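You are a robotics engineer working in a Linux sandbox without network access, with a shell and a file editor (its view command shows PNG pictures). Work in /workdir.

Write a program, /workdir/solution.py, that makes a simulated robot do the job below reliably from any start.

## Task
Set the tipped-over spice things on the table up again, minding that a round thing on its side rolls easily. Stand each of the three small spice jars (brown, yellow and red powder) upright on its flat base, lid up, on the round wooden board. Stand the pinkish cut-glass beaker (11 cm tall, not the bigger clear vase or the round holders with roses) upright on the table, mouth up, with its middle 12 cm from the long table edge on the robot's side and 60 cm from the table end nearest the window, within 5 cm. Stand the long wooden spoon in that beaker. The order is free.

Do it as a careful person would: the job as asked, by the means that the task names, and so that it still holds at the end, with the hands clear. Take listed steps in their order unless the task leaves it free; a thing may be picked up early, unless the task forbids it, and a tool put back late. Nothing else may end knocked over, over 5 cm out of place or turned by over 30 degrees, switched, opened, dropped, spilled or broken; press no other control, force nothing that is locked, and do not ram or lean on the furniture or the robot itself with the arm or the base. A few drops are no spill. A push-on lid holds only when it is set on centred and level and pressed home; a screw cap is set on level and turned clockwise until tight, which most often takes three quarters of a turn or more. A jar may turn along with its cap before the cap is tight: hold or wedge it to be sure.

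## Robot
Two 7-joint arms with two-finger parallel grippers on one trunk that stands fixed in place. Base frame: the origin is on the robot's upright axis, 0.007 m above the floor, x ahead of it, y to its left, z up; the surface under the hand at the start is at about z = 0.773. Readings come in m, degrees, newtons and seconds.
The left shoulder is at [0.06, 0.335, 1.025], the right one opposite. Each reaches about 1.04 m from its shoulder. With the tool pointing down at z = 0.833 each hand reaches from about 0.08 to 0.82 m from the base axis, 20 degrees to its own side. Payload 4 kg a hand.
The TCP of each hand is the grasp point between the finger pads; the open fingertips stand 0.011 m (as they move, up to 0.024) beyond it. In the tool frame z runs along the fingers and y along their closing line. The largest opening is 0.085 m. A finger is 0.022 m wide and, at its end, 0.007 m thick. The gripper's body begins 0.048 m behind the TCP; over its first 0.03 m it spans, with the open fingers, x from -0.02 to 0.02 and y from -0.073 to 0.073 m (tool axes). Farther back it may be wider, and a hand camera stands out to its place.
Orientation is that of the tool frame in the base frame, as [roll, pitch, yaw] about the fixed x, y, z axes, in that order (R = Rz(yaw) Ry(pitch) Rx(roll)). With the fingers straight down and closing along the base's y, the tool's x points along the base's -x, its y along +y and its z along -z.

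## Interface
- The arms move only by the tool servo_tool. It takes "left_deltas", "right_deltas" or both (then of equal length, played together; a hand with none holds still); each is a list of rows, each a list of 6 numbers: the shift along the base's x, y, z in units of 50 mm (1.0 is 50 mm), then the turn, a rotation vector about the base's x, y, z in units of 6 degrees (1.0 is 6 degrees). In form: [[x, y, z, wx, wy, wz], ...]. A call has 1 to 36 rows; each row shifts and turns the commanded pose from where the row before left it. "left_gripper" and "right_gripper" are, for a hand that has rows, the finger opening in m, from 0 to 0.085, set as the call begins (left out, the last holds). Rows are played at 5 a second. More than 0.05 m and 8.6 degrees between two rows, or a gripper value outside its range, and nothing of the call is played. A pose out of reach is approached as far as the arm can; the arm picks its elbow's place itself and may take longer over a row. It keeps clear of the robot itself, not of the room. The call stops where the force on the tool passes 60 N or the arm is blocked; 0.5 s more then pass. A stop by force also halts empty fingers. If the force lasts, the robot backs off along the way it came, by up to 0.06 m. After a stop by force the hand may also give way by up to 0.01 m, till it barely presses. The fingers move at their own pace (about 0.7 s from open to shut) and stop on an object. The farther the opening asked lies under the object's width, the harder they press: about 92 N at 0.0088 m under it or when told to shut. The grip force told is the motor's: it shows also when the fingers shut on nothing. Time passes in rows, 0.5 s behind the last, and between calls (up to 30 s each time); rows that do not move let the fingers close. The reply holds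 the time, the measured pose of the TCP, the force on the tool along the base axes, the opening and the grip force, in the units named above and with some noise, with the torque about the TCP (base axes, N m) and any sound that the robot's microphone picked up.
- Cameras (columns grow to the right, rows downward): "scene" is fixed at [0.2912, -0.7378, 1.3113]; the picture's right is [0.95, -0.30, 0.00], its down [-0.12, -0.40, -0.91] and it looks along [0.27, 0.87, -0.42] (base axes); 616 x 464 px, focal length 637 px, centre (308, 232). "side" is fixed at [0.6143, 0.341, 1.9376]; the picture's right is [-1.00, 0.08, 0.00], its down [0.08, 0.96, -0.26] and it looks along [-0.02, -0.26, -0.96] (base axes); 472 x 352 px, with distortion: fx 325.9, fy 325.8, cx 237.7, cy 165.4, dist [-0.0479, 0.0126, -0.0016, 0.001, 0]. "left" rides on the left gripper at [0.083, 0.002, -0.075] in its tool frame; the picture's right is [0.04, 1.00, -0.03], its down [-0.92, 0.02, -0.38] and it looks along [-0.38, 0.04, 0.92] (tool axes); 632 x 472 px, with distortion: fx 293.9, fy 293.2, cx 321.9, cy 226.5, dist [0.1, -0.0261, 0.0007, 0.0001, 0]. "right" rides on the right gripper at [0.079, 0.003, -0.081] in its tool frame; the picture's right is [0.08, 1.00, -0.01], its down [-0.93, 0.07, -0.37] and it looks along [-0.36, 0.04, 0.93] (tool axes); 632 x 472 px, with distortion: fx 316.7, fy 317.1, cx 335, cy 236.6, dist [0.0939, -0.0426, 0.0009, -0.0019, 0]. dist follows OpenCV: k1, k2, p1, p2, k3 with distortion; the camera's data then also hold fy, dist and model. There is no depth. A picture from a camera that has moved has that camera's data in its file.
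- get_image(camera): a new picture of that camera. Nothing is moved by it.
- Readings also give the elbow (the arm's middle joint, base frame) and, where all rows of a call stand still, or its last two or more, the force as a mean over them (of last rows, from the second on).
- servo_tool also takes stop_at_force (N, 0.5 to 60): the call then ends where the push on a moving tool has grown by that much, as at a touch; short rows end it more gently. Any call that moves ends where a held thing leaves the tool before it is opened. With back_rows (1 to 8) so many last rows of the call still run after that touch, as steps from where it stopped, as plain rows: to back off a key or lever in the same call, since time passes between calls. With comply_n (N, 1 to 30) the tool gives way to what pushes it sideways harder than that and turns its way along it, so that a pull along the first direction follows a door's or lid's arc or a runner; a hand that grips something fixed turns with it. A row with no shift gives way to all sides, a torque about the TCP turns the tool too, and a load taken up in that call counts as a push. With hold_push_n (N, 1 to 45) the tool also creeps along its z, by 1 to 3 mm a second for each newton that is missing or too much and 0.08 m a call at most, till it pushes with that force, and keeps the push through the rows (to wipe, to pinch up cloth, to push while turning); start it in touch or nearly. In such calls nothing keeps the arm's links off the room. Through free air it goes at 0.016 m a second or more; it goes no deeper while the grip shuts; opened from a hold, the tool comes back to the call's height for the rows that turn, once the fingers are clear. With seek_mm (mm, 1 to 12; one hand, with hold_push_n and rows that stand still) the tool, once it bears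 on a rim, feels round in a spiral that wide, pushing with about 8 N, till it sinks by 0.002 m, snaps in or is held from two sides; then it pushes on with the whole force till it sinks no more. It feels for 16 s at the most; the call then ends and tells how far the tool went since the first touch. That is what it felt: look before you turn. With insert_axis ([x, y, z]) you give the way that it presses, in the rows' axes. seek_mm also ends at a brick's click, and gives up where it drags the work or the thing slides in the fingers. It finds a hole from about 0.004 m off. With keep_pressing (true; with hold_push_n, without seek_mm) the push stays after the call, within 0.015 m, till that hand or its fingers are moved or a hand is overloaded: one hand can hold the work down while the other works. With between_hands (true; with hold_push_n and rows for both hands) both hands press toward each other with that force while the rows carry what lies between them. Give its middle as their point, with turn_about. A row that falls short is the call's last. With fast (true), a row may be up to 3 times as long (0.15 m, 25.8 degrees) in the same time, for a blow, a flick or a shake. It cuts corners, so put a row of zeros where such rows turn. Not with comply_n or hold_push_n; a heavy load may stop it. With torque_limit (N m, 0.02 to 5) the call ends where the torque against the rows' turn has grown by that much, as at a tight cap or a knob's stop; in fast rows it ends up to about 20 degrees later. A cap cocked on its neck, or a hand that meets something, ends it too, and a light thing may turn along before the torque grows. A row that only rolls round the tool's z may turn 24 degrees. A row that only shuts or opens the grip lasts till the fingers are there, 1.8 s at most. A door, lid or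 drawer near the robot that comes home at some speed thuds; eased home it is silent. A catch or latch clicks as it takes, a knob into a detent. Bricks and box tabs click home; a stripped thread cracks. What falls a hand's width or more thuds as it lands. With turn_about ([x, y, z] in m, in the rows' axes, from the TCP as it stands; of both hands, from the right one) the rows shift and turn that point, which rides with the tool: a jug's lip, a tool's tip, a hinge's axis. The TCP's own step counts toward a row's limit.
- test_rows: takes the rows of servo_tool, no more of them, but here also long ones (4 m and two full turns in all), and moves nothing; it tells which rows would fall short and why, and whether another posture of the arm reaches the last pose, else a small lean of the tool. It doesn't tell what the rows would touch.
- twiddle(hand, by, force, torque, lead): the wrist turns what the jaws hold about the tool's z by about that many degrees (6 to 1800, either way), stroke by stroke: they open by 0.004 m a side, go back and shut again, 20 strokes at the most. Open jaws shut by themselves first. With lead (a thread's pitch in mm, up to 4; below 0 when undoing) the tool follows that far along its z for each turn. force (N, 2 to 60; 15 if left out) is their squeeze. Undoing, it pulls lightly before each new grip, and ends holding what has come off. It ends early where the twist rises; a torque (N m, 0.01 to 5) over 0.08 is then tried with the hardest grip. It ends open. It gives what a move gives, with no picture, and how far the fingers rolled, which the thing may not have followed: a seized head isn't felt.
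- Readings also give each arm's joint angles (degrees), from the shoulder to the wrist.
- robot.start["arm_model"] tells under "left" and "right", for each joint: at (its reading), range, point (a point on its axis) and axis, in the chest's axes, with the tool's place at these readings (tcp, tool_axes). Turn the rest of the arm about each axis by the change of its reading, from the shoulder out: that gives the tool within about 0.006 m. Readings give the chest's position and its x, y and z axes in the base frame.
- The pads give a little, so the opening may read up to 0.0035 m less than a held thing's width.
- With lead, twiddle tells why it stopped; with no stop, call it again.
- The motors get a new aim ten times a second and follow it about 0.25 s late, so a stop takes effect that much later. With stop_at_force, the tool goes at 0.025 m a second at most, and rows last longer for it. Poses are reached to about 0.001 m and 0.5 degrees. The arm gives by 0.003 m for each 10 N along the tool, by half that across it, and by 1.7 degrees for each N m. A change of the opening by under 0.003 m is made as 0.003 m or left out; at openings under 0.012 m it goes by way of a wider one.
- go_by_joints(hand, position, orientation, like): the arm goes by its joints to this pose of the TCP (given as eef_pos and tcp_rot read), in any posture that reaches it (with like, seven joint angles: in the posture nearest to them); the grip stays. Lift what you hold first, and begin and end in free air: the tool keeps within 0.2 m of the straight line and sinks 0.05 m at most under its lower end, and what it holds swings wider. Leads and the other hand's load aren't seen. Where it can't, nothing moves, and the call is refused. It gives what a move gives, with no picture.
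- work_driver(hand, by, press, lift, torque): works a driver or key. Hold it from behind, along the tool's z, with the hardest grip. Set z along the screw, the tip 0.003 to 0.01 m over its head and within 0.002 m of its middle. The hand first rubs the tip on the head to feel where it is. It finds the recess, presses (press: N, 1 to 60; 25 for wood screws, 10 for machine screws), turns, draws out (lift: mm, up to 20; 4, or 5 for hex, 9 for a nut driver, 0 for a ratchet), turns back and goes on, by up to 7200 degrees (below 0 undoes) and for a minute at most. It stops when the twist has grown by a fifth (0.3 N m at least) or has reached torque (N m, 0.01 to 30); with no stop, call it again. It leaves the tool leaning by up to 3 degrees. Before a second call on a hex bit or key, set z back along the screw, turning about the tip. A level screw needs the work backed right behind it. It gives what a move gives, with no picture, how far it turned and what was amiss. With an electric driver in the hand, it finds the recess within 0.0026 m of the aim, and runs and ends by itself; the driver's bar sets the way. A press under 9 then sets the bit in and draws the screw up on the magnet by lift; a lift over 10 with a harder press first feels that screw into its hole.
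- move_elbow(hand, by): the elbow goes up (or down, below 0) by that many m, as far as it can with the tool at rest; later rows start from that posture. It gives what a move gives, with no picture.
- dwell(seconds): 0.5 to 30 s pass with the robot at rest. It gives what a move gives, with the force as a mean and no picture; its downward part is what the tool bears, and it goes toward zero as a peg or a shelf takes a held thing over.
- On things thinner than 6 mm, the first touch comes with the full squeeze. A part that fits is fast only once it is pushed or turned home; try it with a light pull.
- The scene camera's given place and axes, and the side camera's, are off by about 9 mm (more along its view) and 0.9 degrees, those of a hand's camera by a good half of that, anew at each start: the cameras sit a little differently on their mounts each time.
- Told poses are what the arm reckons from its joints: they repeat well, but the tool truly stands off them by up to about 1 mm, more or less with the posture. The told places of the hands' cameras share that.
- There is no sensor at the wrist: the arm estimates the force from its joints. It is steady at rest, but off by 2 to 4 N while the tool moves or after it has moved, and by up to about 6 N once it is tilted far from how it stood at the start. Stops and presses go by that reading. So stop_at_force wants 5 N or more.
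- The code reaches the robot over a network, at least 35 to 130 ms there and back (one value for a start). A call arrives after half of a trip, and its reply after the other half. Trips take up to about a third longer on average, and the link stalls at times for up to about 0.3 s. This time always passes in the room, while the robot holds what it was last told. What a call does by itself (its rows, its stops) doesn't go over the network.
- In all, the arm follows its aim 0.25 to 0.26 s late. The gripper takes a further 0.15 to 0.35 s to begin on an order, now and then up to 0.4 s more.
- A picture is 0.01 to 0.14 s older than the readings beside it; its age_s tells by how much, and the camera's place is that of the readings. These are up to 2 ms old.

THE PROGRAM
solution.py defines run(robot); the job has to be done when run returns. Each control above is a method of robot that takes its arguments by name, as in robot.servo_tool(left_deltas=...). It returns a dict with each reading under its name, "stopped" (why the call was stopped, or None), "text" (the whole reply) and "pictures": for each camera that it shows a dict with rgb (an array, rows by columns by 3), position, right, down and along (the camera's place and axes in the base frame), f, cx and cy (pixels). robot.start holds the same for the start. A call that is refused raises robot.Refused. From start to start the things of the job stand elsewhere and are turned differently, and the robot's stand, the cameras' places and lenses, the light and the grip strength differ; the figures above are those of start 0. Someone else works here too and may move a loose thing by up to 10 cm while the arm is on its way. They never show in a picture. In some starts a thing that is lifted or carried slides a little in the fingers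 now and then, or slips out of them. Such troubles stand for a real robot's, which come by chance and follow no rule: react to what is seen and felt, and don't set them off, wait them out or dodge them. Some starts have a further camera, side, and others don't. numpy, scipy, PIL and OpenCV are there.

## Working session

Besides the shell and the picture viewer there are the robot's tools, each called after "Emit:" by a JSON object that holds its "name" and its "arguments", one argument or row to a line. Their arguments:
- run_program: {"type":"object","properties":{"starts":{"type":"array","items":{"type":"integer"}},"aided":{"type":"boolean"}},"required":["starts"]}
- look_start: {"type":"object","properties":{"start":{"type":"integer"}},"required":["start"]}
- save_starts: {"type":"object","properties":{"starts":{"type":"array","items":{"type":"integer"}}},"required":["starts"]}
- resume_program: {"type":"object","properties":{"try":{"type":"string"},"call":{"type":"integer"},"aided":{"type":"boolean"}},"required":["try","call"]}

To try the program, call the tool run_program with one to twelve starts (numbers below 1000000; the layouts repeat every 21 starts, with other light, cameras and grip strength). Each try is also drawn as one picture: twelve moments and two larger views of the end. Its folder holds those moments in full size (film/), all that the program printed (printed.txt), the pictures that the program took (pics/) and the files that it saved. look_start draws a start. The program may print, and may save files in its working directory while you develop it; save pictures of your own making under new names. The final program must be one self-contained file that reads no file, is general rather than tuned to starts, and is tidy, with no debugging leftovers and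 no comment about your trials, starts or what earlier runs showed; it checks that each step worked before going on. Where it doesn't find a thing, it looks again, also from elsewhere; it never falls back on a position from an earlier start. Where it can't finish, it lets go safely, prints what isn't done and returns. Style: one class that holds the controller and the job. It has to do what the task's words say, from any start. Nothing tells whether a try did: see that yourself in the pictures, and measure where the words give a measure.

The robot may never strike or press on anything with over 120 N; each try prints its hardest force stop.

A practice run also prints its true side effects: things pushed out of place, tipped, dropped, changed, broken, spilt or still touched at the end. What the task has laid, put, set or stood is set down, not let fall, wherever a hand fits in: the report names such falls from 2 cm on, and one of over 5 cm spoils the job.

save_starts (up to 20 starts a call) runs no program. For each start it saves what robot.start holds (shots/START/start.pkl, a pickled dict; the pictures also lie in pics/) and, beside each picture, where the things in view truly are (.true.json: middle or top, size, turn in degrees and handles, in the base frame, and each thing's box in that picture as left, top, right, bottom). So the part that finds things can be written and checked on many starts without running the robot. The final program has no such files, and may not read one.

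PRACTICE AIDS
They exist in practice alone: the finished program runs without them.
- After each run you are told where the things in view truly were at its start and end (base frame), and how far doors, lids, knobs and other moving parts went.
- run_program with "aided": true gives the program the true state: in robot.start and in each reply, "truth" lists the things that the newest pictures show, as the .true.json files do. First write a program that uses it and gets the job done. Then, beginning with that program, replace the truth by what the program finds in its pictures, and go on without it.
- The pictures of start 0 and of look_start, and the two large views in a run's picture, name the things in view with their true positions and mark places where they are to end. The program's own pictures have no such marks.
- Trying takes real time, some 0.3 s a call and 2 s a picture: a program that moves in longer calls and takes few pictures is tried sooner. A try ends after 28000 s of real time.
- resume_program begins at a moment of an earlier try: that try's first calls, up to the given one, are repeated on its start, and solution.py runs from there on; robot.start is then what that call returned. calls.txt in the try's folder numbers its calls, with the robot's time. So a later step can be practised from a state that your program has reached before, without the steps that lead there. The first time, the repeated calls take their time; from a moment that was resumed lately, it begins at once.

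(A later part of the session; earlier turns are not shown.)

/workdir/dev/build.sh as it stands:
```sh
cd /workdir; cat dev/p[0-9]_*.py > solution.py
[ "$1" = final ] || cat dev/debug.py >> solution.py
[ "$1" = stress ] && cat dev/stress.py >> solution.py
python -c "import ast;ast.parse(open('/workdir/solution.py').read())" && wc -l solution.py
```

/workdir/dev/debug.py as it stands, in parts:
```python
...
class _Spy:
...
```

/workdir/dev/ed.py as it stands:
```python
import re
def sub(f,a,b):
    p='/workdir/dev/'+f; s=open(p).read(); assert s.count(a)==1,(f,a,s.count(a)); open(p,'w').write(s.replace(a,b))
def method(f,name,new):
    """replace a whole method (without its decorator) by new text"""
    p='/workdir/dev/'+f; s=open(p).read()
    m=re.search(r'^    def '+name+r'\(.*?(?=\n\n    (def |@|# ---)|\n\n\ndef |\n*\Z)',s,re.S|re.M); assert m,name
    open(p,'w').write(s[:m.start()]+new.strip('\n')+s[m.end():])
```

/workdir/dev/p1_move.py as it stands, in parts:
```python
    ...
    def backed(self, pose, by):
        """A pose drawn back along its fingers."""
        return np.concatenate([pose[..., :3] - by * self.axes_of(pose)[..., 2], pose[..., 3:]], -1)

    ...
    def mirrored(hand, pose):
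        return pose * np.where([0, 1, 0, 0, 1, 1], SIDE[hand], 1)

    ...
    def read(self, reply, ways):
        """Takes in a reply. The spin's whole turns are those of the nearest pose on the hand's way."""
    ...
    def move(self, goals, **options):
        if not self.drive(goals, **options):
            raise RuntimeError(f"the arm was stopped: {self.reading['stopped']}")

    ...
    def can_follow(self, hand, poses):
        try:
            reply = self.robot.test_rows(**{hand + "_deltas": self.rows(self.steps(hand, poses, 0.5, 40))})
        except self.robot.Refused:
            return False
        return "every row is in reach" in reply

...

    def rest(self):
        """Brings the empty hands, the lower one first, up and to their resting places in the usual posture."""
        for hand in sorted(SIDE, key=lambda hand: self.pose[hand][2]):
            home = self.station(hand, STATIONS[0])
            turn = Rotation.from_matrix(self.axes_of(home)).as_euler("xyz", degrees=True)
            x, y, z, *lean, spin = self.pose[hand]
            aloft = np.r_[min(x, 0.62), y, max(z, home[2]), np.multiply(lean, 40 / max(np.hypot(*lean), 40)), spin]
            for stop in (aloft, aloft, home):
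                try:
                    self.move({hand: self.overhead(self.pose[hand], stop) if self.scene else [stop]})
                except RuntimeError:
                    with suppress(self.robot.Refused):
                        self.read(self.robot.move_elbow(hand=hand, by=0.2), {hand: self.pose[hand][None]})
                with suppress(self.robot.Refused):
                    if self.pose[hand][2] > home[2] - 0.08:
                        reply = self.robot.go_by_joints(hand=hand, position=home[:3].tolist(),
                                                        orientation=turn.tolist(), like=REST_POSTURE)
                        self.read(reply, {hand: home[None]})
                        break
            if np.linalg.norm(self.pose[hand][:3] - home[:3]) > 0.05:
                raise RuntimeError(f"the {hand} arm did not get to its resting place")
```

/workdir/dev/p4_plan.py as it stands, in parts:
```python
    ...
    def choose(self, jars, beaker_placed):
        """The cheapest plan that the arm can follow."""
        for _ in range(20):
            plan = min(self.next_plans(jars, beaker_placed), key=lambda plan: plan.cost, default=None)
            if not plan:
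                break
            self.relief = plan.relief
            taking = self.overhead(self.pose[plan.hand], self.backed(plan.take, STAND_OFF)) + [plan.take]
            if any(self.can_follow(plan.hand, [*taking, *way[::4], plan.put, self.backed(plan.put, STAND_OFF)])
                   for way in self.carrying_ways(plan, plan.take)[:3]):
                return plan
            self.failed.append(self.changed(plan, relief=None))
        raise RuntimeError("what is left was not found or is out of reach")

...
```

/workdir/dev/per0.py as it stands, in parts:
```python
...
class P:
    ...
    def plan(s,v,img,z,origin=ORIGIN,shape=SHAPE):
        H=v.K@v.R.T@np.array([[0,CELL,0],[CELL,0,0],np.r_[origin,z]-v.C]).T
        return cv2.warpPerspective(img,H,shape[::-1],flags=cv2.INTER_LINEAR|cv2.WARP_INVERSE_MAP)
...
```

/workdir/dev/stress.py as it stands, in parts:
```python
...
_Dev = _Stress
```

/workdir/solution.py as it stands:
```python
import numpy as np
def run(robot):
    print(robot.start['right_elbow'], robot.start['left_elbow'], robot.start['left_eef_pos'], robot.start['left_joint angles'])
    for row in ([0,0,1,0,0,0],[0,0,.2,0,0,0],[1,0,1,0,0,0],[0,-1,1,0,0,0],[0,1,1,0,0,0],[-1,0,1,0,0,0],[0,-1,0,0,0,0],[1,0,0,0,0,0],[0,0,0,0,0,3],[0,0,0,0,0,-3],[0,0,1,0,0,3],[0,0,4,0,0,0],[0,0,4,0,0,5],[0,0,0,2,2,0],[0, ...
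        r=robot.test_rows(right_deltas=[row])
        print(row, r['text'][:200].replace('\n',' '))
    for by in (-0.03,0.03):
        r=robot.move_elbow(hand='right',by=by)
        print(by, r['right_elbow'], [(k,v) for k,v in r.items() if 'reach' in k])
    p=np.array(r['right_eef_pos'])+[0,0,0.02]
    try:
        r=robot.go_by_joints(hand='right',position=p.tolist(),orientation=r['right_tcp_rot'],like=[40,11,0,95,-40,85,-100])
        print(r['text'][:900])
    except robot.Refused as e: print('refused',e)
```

Emit:
{"name": "resume_program", "arguments": {
  "try": "011_start900009",
  "call": 440,
  "aided": true
}}

```text
start 900009: the program ran to its end; ended at 766 s after 18 calls; force stops 0; side effects: none; picture: runs/014_start900009/film.png
truly, at the start (base frame, m): cumin jar middle [0.731, -0.078, 0.835], turned 79.0 degrees; round wooden board middle [0.908, -0.089, 0.796], turned -94.0 degrees; turmeric jar middle [0.746, -0.174, 0.835], turned 144.0 degrees; paprika jar middle [0.759, 0.026, 0.835], turned -118.0 degrees; cut glass beaker middle [0.705, -0.327, 0.837], turned -102.0 degrees; table front strip top [0.577, -0.08, 0.784], turned -94.0 degrees; wooden spoon middle [0.563, 0.181, 0.791], turned 76.0 degrees; lid middle [0.746, -0.174, 0.88], turned 144.0 degrees; lid middle [0.731, -0.078, 0.88], turned 79.0 degrees
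truly, at the end (base frame, m): cumin jar middle [0.799, -0.083, 0.857], turned 83.0 degrees; round wooden board middle [0.908, -0.089, 0.796], turned -94.0 degrees; turmeric jar middle [0.824, -0.178, 0.857], turned -171.0 degrees; paprika jar middle [0.85, -0.005, 0.857], turned -130.0 degrees; cut glass beaker middle [0.558, -0.229, 0.837], turned 157.0 degrees; table front strip top [0.577, -0.08, 0.784], turned -94.0 degrees; wooden spoon middle [0.587, -0.253, 0.922], turned 141.0 degrees; lid middle [0.799, -0.083, 0.901], turned 83.0 degrees; lid middle [0.824, -0.178, 0.901], turned -171.0 degrees; mug middle [0.575, 0.504, 0.83], turned 34.0 degrees; lid middle [0.85, -0.005, 0.901], turned -130.0 degrees; flowered plate middle [0.841, -0.358, 0.796], turned -66.0 degrees; steel snack bowl middle [0.751, 0.352, 0.806], turned -91.0 degrees; glass mixing bowl middle [0.925, -0.105, 0.851], turned -94.0 degrees
0.4204, 1.1201] [-50.5, 33.0, -4.0, 85.2, -50.5, 108.3, 131.0]
[0, 0, 1, 0, 0, 0] right hand would fall short: row 1 (row 1: the arm would meet the robot's body; short by 0.046 m and 0.0 degrees; another posture of the arm reaches the last pose)
[0, 0, 0.2, 0, 0, 0] right hand would fall short: row 1 (row 1: the arm would meet the robot's body; short by 0.006 m and 0.0 degrees; another posture of the arm reaches the last pose)
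[1, 0, 1, 0, 0, 0] every row is in reach
[0, -1, 1, 0, 0, 0] right hand would fall short: row 1 (row 1: the arm would meet the robot's body; short by 0.059 m and 0.0 degrees; another posture of the arm reaches the last pose)
[0, 1, 1, 0, 0, 0] right hand would fall short: row 1 (row 1: the arm would meet the robot's body; short by 0.068 m and 0.0 degrees; another posture of the arm reaches the last pose)
[-1, 0, 1, 0, 0, 0] right hand would fall short: row 1 (row 1: the arm would meet the robot's body; short by 0.069 m and 0.0 degrees; another posture of the arm reaches the last pose)
[0, -1, 0, 0, 0, 0] every row is in reach
[1, 0, 0, 0, 0, 0] every row is in reach
[0, 0, 0, 0, 0, 3] right hand would fall short: row 1 (row 1: the arm would meet the robot's body; short by 0.0 m and 18.0 degrees; another posture of the arm reaches the last pose)
[0, 0, 0, 0, 0, -3] every row is in reach
[0, 0, 1, 0, 0, 3] right hand would fall short: row 1 (row 1: the arm would meet the robot's body; short by 0.05 m and 18.0 degrees; another posture of the arm reaches the last pose)
[0, 0, 4, 0, 0, 0] right hand would fall short: row 1 (row 1: the arm would meet the robot's body; short by 0.196 m and 0.0 degrees; another posture of the arm reaches the last pose)
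[0, 0, 4, 0, 0, 5] right hand would fall short: row 1 (row 1: the arm would meet the robot's body; short by 0.199 m and 29.0 degrees; another posture of the arm reaches the last pose)
[0, 0, 0, 2, 2, 0] right hand would fall short: row 1 (row 1: the arm would meet the robot's body; short by 0.0 m and 16.0 degrees; another posture of the arm reaches the last pose)
[0, 0, 0, -2, -2, 0] right hand would fall short: row 1 (row 1: the arm would meet the robot's body; short by 0.0 m and 15.0 degrees; another posture of the arm reaches the last pose)
-0.03 [-0.0061, 0.0599, 1.1688] [('right hand out of reach, approached as far as the arm can', 'row 1')]
0.03 [-0.0029, 0.0581, 1.1759] [('right hand out of reach, approached as far as the arm can', 'row 1')]
refused it found no way there; nothing moved
```

```bash
cd /workdir && python - <<'E'
import sys; sys.path.insert(0,'dev')
from ed import *
sub('p1_move.py','''                except RuntimeError:
                    with suppress(self.robot.Refused):
                        self.read(self.robot.move_elbow(hand=hand, by=0.2), {hand: self.pose[hand][None]})
''','''                except RuntimeError:
                    self.free_elbow(hand)
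''')
sub('p1_move.py','''    def rest(self):
''','''    def free_elbow(self, hand):
        """Raises an elbow; if the arm has come up against the trunk, the hand first goes a little ahead."""
        with suppress(*self.troubles):
            if "robot's body" in self.reading["text"]:
                self.move({hand: [self.pose[hand] + (0.035, 0, 0.025, 0, 0, 0)]}, stop_at_force=TOUCH)
            self.read(self.robot.move_elbow(hand=hand, by=0.2), {hand: self.pose[hand][None]})

    def rest(self):
''')
sub('p4_plan.py','''            if any(self.can_follow(plan.hand, [*taking, *way[::4], plan.put, self.backed(plan.put, STAND_OFF)])
''','''            leaving = self.backed(plan.put, STAND_OFF)
            if any(self.can_follow(plan.hand, [*taking, *way[::4], plan.put, leaving, leaving + 0.08 * RISE])
''')
E
sh dev/build.sh; cat >> solution.py <<'E'
def run(robot):
    j = _Dev(_Spy(robot))
    start = robot.start
    j.read(start, {hand: j.mirrored(hand, np.array([[0, 0, 0, 0, 0, 0.]])) for hand in SIDE})
    j.rest()
    print(open('dbg.txt').read())
E
```

```text
1235 solution.py
```

Emit:
{"name": "resume_program", "arguments": {
  "try": "011_start900009",
  "call": 440,
  "aided": true
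}}

```text
start 900009: the program ran to its end; ended at 787 s after 7 calls; force stops 0; side effects: none; picture: runs/015_start900009/film.png
truly, at the start (base frame, m): cumin jar middle [0.731, -0.078, 0.835], turned 79.0 degrees; round wooden board middle [0.908, -0.089, 0.796], turned -94.0 degrees; turmeric jar middle [0.746, -0.174, 0.835], turned 144.0 degrees; paprika jar middle [0.759, 0.026, 0.835], turned -118.0 degrees; cut glass beaker middle [0.705, -0.327, 0.837], turned -102.0 degrees; table front strip top [0.577, -0.08, 0.784], turned -94.0 degrees; wooden spoon middle [0.563, 0.181, 0.791], turned 76.0 degrees; lid middle [0.746, -0.174, 0.88], turned 144.0 degrees; lid middle [0.731, -0.078, 0.88], turned 79.0 degrees
truly, at the end (base frame, m): cumin jar middle [0.799, -0.083, 0.857], turned 83.0 degrees; round wooden board middle [0.908, -0.089, 0.796], turned -94.0 degrees; turmeric jar middle [0.824, -0.178, 0.857], turned -171.0 degrees; paprika jar middle [0.85, -0.005, 0.857], turned -130.0 degrees; cut glass beaker middle [0.558, -0.229, 0.837], turned 157.0 degrees; table front strip top [0.577, -0.08, 0.784], turned -94.0 degrees; wooden spoon middle [0.587, -0.253, 0.922], turned 141.0 degrees; mug middle [0.575, 0.504, 0.83], turned 34.0 degrees; steel snack bowl middle [0.751, 0.352, 0.806], turned -91.0 degrees
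  # 1 servo 763.7 r n7 [ 0.507 -0.185  0.974] F[-1.  1. -0.] w0.036 g0.1 q[ 101   69   74  116   26   30 -112] e1.17  [('right hand out of reach, approached as far as the arm can', "row 1 (row 1: the arm would meet the robot's body; short by 0.028 m and 7.0 degrees)")]
  # 2 servo 766.4 r n4 [ 0.542 -0.185  1.   ] F[-2. -0.  0.] w0.036 g0.1 q[  96   66   76  112   27   30 -109] e1.19  
  # 3 move_ 769.9 r n0 [ 0.542 -0.185  0.999] F[-1.  1. -0.] w0.036 g0.1 q[  57   40    5  111   79   76 -150] e1.34  [('right hand out of reach, approached as far as the arm can', 'row 1')]
  # 4 servo 771.9 r n7 [ 0.507 -0.185  1.121] F[-0.  0.  0.] w0.036 g0.0 q[ 38  13  -4  90  42  75 -94] e1.43  
  # 5 go_by 783.4 r n0 [ 0.45 -0.42  1.12] F[ 0. -0. -0.] w0.036 g0.1 q[-46  11  -3  94 -39  84 119] e1.44  
  # 6 servo 785.2 l n6 [0.45  0.421 1.12 ] F[0. 1. 0.] w0.0851 g0.1 q[-40  20  -1  80 -34  98 119] e1.42  
  # 7 go_by 786.7 l n0 [0.45  0.421 1.12 ] F[-0.  0.  0.] w0.0851 g0.1 q[-42  11   0  94 -40  85 120] e1.44
```

```bash
cd /workdir && for d in runs/00[6789]*/ ; do echo "$d: $(cat $d/printed.txt | tr '\n' '|' | cut -c1-300)"; done
```

```text
runs/006_start0/: All done.|
runs/006_start15/: All done.|
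runs/007_start1/: 
runs/007_start10/: The right arm goes to rest by its joints, since the arm fell short of a pose.|All done.|
runs/007_start11/: 
runs/007_start12/: All done.|
runs/007_start2/: Looking again, since no way was found to move what is left.|Looking again, since no way was found to move what is left.|All done.|
runs/007_start3/: All done.|
runs/007_start4/: 
runs/007_start5/: 
runs/007_start6/: The right arm goes to rest by its joints, since the arm fell short of a pose.|Looking again, since the fingers missed the spoon.|All done.|
runs/007_start7/: The right arm goes to rest by its joints, since the arm fell short of a pose.|Looking again, since the arm was stopped: stopped in row 4 (right hand): the held thing left the tool; the commanded pose is now the measured one.|Looking again, since the arm was stopped: stopped in row 15 (left hand): th
runs/007_start8/: 
runs/007_start9/: Looking again, since the beaker is no longer where it was.|All done.|
runs/008_start1/: All done.|
runs/008_start10/: Looking again, since the beaker is no longer where it was.|Looking again, since the arm was stopped: stopped in row 4 (left hand): the held thing left the tool; the commanded pose is now the measured one.|All done.|
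runs/008_start11/: All done.|
runs/008_start13/: All done.|
runs/008_start14/: All done.|
runs/008_start16/: Looking again, since the arm was stopped: stopped in row 8 (left hand): the held thing left the tool; the commanded pose is now the measured one.|All done.|
runs/008_start4/: All done.|
runs/008_start5/: All done.|
runs/008_start7/: All done.|
runs/008_start8/: Looking again, since the beaker is slipping out.|All done.|
runs/009_start17/: Looking again, since the arm fell short of a pose.|All done.|
runs/009_start18/: Looking again, since the spoon is no longer where it was.|All done.|
runs/009_start19/: All done.|
runs/009_start20/: Looking again, since the beaker is no longer where it was.|Looking again, since the arm was stopped: stopped in row 5 (left hand): the held thing left the tool; the commanded pose is now the measured one.|All done.|
runs/009_start21/: All done.|
runs/009_start23/: Looking again, since the arm was stopped: stopped in row 5 (right hand): the held thing left the tool; the commanded pose is now the measured one.|All done.|
runs/009_start24/: All done.|
runs/009_start27/: All done.|
runs/009_start29/: All done.|
runs/009_start30/: All done.|
runs/009_start33/: Looking again, since the arm was stopped: stopped in row 7 (left hand): the held thing left the tool; the commanded pose is now the measured one.|All done.|
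runs/009_start36/: Looking again, since the beaker is slipping out.|All done.|
```

```bash
cd /workdir && sh dev/build.sh final && awk 'length>120{print FILENAME": "FNR": "length": "$0}' dev/p[0-9]_*.py; python -m pyflakes solution.py 2>&1 | head; for r in 008_start8 009_start36; do grep -A22 "PLAN beaker" runs/$r/dbg.txt | cut -c1-150 | head -48; echo; done
```

```text
1164 solution.py
dev/p4_plan.py: 66: 121:             ways.append((way[:, 2].mean() + way[:, 2].max() + 0.15 * np.linalg.norm(bend) - 0.02 * np.ptp(turning), way))
python3.13: No module named pyflakes
PLAN beaker right 0.0 0.085 [ 0.666 -0.178  0.876 25.    -0.     0.   ] [ 0.508 -0.099  0.876 25.    -0.     0.   ]
  # 189 servo 297.8 l n7 [0.45 0.42 1.12] F[ 1.  1. -1.] w0.0852 g0.1 q[-45  28  -2  80 -43 106 128] e1.39  
  # 190 servo 302.0 r n18 [ 0.63  -0.178  0.953] F[-2. -2.  1.] w0.0852 g0.0 q[ 31  28  19  94  -3  34 -14] e1.39  
REFIT 72 beaker [ 0.663 -0.178  0.83 ] ax[0. 0. 1.] sz1.01 sc0.64 ~cut glass beaker [0 0 0] moved [-2  0  0]
  # 192 servo 304.7 r n4 [ 0.645 -0.178  0.916] F[-1. -2.  3.] w0.0852 g0.0 q[ 29  32  17  93  -4  30 -13] e1.38  
REFIT 73 beaker [ 0.665 -0.179  0.83 ] ax[0. 0. 1.] sz1.01 sc0.63 ~cut glass beaker [ 2 -1  0] moved [ 2 -1  0]
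  # 194 servo 307.7 r n4 [ 0.665 -0.18   0.876] F[-1. -1.  1.] w0.0852 g0.1 q[ 27  37  15  93  -5  26 -12] e1.36  
  # 195 servo 309.9 r n5 [ 0.664 -0.179  0.876] F[-1. -1.  1.] w0.0768 g81.9 q[ 27  37  15  93  -5  26 -12] e1.36  
  # 197 servo 312.3 r n5 [ 0.665 -0.18   0.897] F[ 0. -3. -4.] w0.0728 g48.1 q[ 27  36  16  91  -5  29 -12] e1.36  
  # 199 servo 315.2 r n36 [ 0.665 -0.18   0.897] F[-0. -2. -3.] w0.0728 g48.0 q[ 27  36  16  91  -5  29 -12] e1.36 stopped in row 3 (right hand): the 
  # 200 servo 317.2 r n5 [ 0.665 -0.18   0.897] F[-1. -2. -1.] w0.0852 g0.0 q[ 27  36  16  91  -5  29 -12] e1.36  
  # 201 servo 319.8 r n10 [ 0.629 -0.179  0.974] F[-0. -0.  0.] w0.0852 g0.0 q[ 31  26  18  92  -2  37 -15] e1.40  
  # 202 servo 322.0 r n8 [ 0.62  -0.179  1.121] F[-1.  1.  0.] w0.0852 g0.1 q[ 32  19  19  74   0  62 -15] e1.42  
  # 203 go_by 329.6 r n0 [ 0.45 -0.42  1.12] F[-2. -1.  0.] w0.0852 g0.0 q[-41  11   2  94 -41  85 121] e1.44  
  # 204 servo 331.6 l n7 [0.45 0.42 1.12] F[ 1.  1. -1.] w0.0852 g0.1 q[-38  21   0  78 -33 100 121] e1.41  
  # 205 go_by 333.2 l n0 [0.45 0.42 1.12] F[ 1. -1. -1.] w0.0852 g0.0 q[-41  11   1  94 -40  85 121] e1.44  
  # 221 servo 348.4 r n5 [ 0.47  -0.539  1.15 ] F[-1. -0.  0.] w0.0852 g0.0 q[ 15   6  52  86 -12  70  40] e1.44  
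  # 222 go_by 353.2 r n0 [ 0.45 -0.42  1.12] F[-3. -1.  0.] w0.0852 g0.1 q[-43  11   0  94 -40  85 120] e1.44  
  # 223 servo 354.8 l n5 [0.469 0.539 1.15 ] F[ 0. -2. -1.] w0.0852 g0.2 q[ 15   6  53  86 -13  71  41] e1.44  
  # 224 go_by 359.5 l n0 [0.45 0.42 1.12] F[ 1.  1. -2.] w0.0852 g0.3 q[-42  11   1  94 -40  85 120] e1.44  
SURVEY 74 table 0.7745 place [ 0.508 -0.099  0.774] board [0.821 0.109 0.774] 0.9879 0.4416
     jar [0.743 0.022 0.849] ax[0. 0. 1.] sz1.00 sc0.86 ~turmeric jar [1 1 1]
     jar [0.727 0.098 0.849] ax[0. 0. 1.] sz1.00 sc0.85 ~cumin jar [1 1 1]
--
PLAN beaker right 0.1 0.085 [ 0.67  -0.186  0.877  6.47  24.148 75.   ] [  0.508  -0.099   0.877 -12.5    21.651 120.   ]
  # 227 servo 372.9 l n8 [0.45 0.42 1.12] F[ 2.  1. -0.] w0.0852 g0.1 q[-45  29  -2  80 -43 107 127] e1.39  
  # 228 servo 376.1 r n13 [ 0.661 -0.22   0.954] F[-2. -1. -1.] w0.0852 g0.1 q[ -4  40  -5  70 -23  64  85] e1.34  
REFIT 84 beaker [ 0.67  -0.184  0.831] ax[0. 0. 1.] sz1.02 sc0.67 ~cut glass beaker [1 2 0] moved [0 2 0]
  # 230 servo 378.9 r n4 [ 0.665 -0.202  0.918] F[-1. -1.  1.] w0.0852 g0.1 q[ -3  43  -5  72 -23  59  84] e1.33  
REFIT 85 beaker [ 0.669 -0.186  0.831] ax[0. 0. 1.] sz1.02 sc0.67 ~cut glass beaker [1 0 0] moved [ 0 -2  0]
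  # 232 servo 381.8 r n4 [ 0.669 -0.186  0.878] F[-0. -2.  2.] w0.0852 g0.1 q[ -1  46  -6  73 -23  54  85] e1.31  
  # 233 servo 384.2 r n5 [ 0.669 -0.187  0.878] F[-2. -1.  2.] w0.076 g81.4 q[ -1  46  -6  73 -23  54  85] e1.31  
  # 235 servo 386.1 r n5 [ 0.669 -0.186  0.897] F[-3. -2. -2.] w0.076 g82.0 q[ -1  45  -6  72 -23  57  84] e1.32  
  # 236 servo 387.7 r n5 [ 0.651 -0.177  0.898] F[ 1. -3. -1.] w0.076 g82.1 q[ -1  43  -7  75 -22  56  85] e1.33  
  # 237 servo 389.5 r n6 [ 0.63  -0.165  0.9  ] F[ 0. -3. -2.] w0.076 g81.5 q[  0  43  -7  75 -21  59  90] e1.33  
  # 238 servo 391.1 r n5 [ 0.612 -0.156  0.899] F[ 1. -1. -4.] w0.076 g81.9 q[  0  42  -8  77 -20  59  93] e1.34  
  # 239 servo 392.9 r n6 [ 0.588 -0.143  0.899] F[-1. -3. -1.] w0.076 g81.7 q[  0  41 -10  78 -18  60  97] e1.34  
  # 240 servo 394.4 r n5 [ 0.571 -0.134  0.899] F[-2. -2. -2.] w0.076 g81.4 q[  1  41 -12  79 -17  62 100] e1.34  
  # 241 servo 396.1 r n5 [ 0.554 -0.124  0.899] F[-2. -1. -2.] w0.076 g81.5 q[  1  41 -13  80 -16  62 103] e1.34  
  # 242 servo 397.6 r n5 [ 0.536 -0.114  0.899] F[-2. -3. -4.] w0.076 g81.9 q[  1  41 -15  81 -15  63 107] e1.34  
  # 243 servo 399.4 r n6 [ 0.513 -0.103  0.898] F[-2. -2. -3.] w0.076 g81.7 q[  2  41 -17  83 -14  64 110] e1.34  
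  # 244 servo 400.7 r n3 [ 0.508 -0.1    0.898] F[-1. -2. -3.] w0.076 g81.4 q[  2  40 -18  84 -14  63 111] e1.35  
INHAND 86 sc0.66/0.67 slide [ 2 -1  0] turn 3 fit cut glass beaker [0 0 1] assumed beaker [0 0 1]
  # 247 servo 402.2 r n3 [ 0.508 -0.102  0.898] F[-2. -0. -2.] w0.076 g81.9 q[  0  41 -18  84 -15  64 112] e1.34  
  # 248 servo 405.0 r n25 [ 0.508 -0.102  0.879] F[ 1. -2.  1.] w0.076 g81.9 q[  0  42 -19  85 -15  61 113] e1.33 stopped in row 9 (right hand): the f
  # 249 servo 407.0 r n5 [ 0.508 -0.102  0.879] F[ 1. -2.  3.] w0.0852 g0.1 q[  0  42 -19  85 -15  61 113] e1.33  
  # 250 servo 409.6 r n10 [ 0.526 -0.137  0.955] F[-4. -2. -1.] w0.0852 g0.1 q[ -3  38 -19  76 -14  74 112] e1.35  

PLAN beaker right 0.1 0.085 [ 0.728 -0.147  0.884 21.651 12.5   30.   ] [ 0.57  -0.056  0.884 25.    -0.     0.   ]
  # 202 servo 340.4 l n6 [0.45  0.42  1.121] F[1. 2. 0.] w0.0848 g0.0 q[-46  24   0  86 -45 101 125] e1.41  
  # 203 servo 343.7 r n14 [ 0.698 -0.165  0.96 ] F[-0. -2. -1.] w0.0853 g0.1 q[ 13  35   5  78 -16  43  29] e1.37  
REFIT 78 beaker [ 0.727 -0.146  0.838] ax[0. 0. 1.] sz1.02 sc0.74 ~cut glass beaker [0 0 0] moved [-1  1  0]
  # 205 servo 346.4 r n4 [ 0.71  -0.155  0.925] F[-1. -0.  1.] w0.0853 g0.1 q[ 13  39   4  77 -17  40  30] e1.35  
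REFIT 79 beaker [ 0.727 -0.146  0.838] ax[0. 0. 1.] sz1.02 sc0.72 ~cut glass beaker [0 0 0] moved [0 0 0]
  # 207 servo 349.2 r n4 [ 0.726 -0.146  0.884] F[ 0. -2.  0.] w0.0853 g0.1 q[ 14  44   4  75 -17  37  30] e1.32  
  # 208 servo 351.4 r n5 [ 0.726 -0.146  0.884] F[ 0.  0. -0.] w0.0759 g34.4 q[ 14  44   4  75 -17  37  30] e1.32  
  # 210 servo 353.1 r n5 [ 0.726 -0.145  0.905] F[ 0. -1. -7.] w0.0759 g35.5 q[ 14  43   4  74 -16  39  29] e1.33  
  # 211 servo 354.6 r n5 [ 0.71  -0.136  0.906] F[ 1. -1. -6.] w0.0759 g34.9 q[ 17  41   6  78 -16  37  25] e1.34  
  # 212 servo 356.2 r n5 [ 0.693 -0.127  0.906] F[ 0. -2. -7.] w0.0759 g34.7 q[ 21  39   8  81 -15  36  20] e1.35  
  # 213 servo 358.4 r n6 [ 0.671 -0.113  0.909] F[ 1. -2.  3.] w0.0712 g17.7 q[ 27  37  12  85 -15  33  11] e1.36  
  # 215 servo 361.3 r n36 [ 0.671 -0.113  0.909] F[ 0.  0. -0.] w0.0712 g17.0 q[ 27  37  12  85 -14  33  11] e1.36 stopped in row 4 (right hand): the 
  # 216 servo 363.4 r n5 [ 0.67  -0.113  0.909] F[ 1. -2. -0.] w0.0848 g0.1 q[ 27  37  12  85 -14  34  11] e1.36  
  # 217 servo 366.0 r n10 [ 0.637 -0.126  0.987] F[ 1. -1. -1.] w0.0848 g0.0 q[ 28  28  14  86 -11  42   9] e1.39  
  # 218 servo 368.1 r n8 [ 0.62  -0.126  1.119] F[-0. -1. -1.] w0.0848 g0.0 q[30 21 16 71 -8 63  5] e1.41  
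  # 219 go_by 374.6 r n0 [ 0.45 -0.42  1.12] F[ 1. -1. -1.] w0.0848 g0.1 q[-41  11   1  94 -40  85 120] e1.44  
  # 220 servo 376.4 l n6 [0.45 0.42 1.12] F[-2.  2.  0.] w0.0848 g0.1 q[-39  18   0  83 -35  96 117] e1.42  
  # 221 go_by 377.7 l n0 [0.45 0.42 1.12] F[-0.  1.  1.] w0.0848 g0.0 q[-42  11   1  94 -40  85 121] e1.44  
  # 237 servo 391.2 l n5 [0.449 0.534 1.15 ] F[0. 0. 1.] w0.0848 g0.1 q[ 35   0  72  92 -13  67  45] e1.45  
  # 238 go_by 395.7 l n0 [0.45 0.42 1.12] F[-0.  2.  0.] w0.0848 g0.0 q[-42  11   1  94 -40  85 120] e1.44  
  # 239 servo 397.2 r n5 [ 0.449 -0.533  1.151] F[ 0.  0. -0.] w0.0848 g0.1 q[ 32   0  69  91 -13  68  45] e1.45  
  # 240 go_by 401.8 r n0 [ 0.45 -0.42  1.12] F[-0. -2. -1.] w0.0848 g0.0 q[-43  11   0  94 -40  85 121] e1.44  
--
PLAN beaker right 0.3 0.085 [  0.67   -0.114   0.885  24.148  -6.47  -15.   ] [ 0.57  -0.056  0.885  0.    25.    90.   ]
  # 243 servo 422.5 l n6 [0.45 0.42 1.12] F[0. 3. 1.] w0.0848 g0.1 q[-46  24   0  86 -45 101 126] e1.41  
  # 244 servo 427.1 r n20 [ 0.636 -0.105  0.96 ] F[-1. -1.  0.] w0.0848 g0.2 q[ 46  35  28  82   0  46 -40] e1.37  
REFIT 90 beaker [ 0.669 -0.114  0.838] ax[0. 0. 1.] sz1.02 sc0.85 ~cut glass beaker [0 0 1] moved [0 0 0]
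  # 246 servo 429.6 r n4 [ 0.651 -0.11   0.926] F[-0. -0.  0.] w0.0848 g0.0 q[ 44  38  27  82  -1  42 -39] e1.35  
REFIT 91 beaker [ 0.669 -0.114  0.838] ax[0. 0. 1.] sz1.02 sc0.90 ~cut glass beaker [0 0 1] moved [0 0 0]
  # 248 servo 432.5 r n4 [ 0.669 -0.114  0.884] F[-1. -1.  0.] w0.0848 g0.2 q[ 42  43  26  82  -2  37 -39] e1.33  
  # 249 servo 434.6 r n5 [ 0.669 -0.114  0.884] F[-2.  0.  0.] w0.0767 g34.8 q[ 42  43  26  82  -2  37 -39] e1.33  
  # 251 servo 436.4 r n5 [ 0.669 -0.114  0.906] F[ 0.  0. -6.] w0.0767 g34.5 q[ 42  41  26  80  -1  40 -39] e1.34  
  # 252 servo 438.1 r n6 [ 0.655 -0.105  0.908] F[ 0. -1. -6.] w0.0767 g34.4 q[ 38  39  20  81  -1  41 -28] e1.35  
  # 253 servo 439.9 r n6 [ 0.64  -0.098  0.91 ] F[-0. -1. -7.] w0.0767 g35.0 q[ 31  37  11  81  -1  43 -10] e1.36  
  # 254 servo 441.8 r n7 [ 0.623 -0.086  0.909] F[ 0. -1. -7.] w0.0767 g34.6 q[22 37  0 80 -2 46 12] e1.36  
  # 255 servo 444.0 r n8 [ 0.602 -0.074  0.91 ] F[-0. -1. -7.] w0.0767 g34.7 q[ 11  38 -13  80  -4  49  39] e1.35  
  # 256 servo 446.1 r n8 [ 0.58  -0.062  0.907] F[ 0. -1. -7.] w0.0767 g35.3 q[  0  41 -26  81  -5  50  66] e1.34  
  # 257 servo 447.7 r n5 [ 0.57  -0.056  0.906] F[ 1. -2. -7.] w0.0767 g34.5 q[ -1  42 -29  83  -5  49  73] e1.34  
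INHAND 92 sc0.76/0.76 slide [0 0 0] turn 4 fit cut glass beaker [ 0 -2  0] assumed beaker [0 0 0]
  # 260 servo 449.0 r n3 [ 0.569 -0.056  0.905] F[ 0. -1. -6.] w0.0767 g33.9 q[ -3  42 -30  84  -8  48  77] e1.34  
  # 261 servo 452.1 r n25 [ 0.569 -0.057  0.885] F[ 0. -1. -5.] w0.0767 g34.5 q[ -3  44 -30  85  -8  45  77] e1.33 stopped in row 10 (right hand): the
  # 262 servo 454.1 r n5 [ 0.569 -0.057  0.885] F[ 1. -1. -1.] w0.0853 g0.1 q[ -3  44 -30  85  -8  45  78] e1.33  
  # 263 servo 456.6 r n10 [ 0.569 -0.098  0.96 ] F[ 1. -1. -1.] w0.0853 g0.1 q[ -9  38 -32  81  -9  56  78] e1.36  
  # 264 servo 458.8 r n8 [ 0.569 -0.098  1.12 ] F[ 0. -1.  0.] w0.0853 g0.0 q[ -7  32 -32  61 -10  81  70] e1.38  
  # 265 go_by 462.0 r n0 [ 0.45 -0.42  1.12] F[-0. -1. -0.] w0.0853 g0.1 q[-45  11  -3  94 -40  84 120] e1.44  
  # 266 servo 463.8 l n6 [0.449 0.419 1.121] F[-0.  2.  1.] w0.0848 g0.1 q[-39  18   0  83 -35  96 118] e1.42  
```

```bash
cd /workdir && python - <<'E'
import sys; sys.path.insert(0,'dev')
from ed import *
sub('p4_plan.py','''            ways.append((way[:, 2].mean() + way[:, 2].max() + 0.15 * np.linalg.norm(bend) - 0.02 * np.ptp(turning), way))
''','''            cost = way[:, 2].mean() + way[:, 2].max() + 0.15 * np.linalg.norm(bend) - 0.02 * np.ptp(turning)
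            ways.append((cost, way))
''')
E
sh dev/build.sh final; cat dev/t8.py | head -40
```

```text
1165 solution.py
# corner check: true goal from the front strip of the layout
from load import *
import json
def goal(st):
    for f in glob.glob(f'/workdir/shots/{st%21}/pics/*.true.json')+glob.glob(f'/workdir/shots/{st%21}/*.true.json'):
        T=json.load(open(f)); T=T if isinstance(T,list) else T.get('things',T)
        for t in T:
            if t['name']=='table front strip':
                c=np.array(t.get('top') or t.get('centre')); a=np.radians([v for k,v in t.items() if 'yaw' in k or 'turn' in k][0]+90)
                R=np.array([[np.cos(a),-np.sin(a)],[np.sin(a),np.cos(a)]]); return c[:2]+R@[-0.01,-0.15]
if __name__=='__main__':
  for d in sorted(glob.glob('/workdir/runs/*/log.pkl')):
    n=d.split('/')[-2]
    if n<sys.argv[1]: continue
    L=pickle.load(open(d,'rb')); g=goal(int(n.split('start')[1]))
    if L['corner'] is not None: print(n, None if g is None else np.int32(1000*(L['corner']+L['table_axes']@[0.12,0.6]-g)), end=' | ')
```

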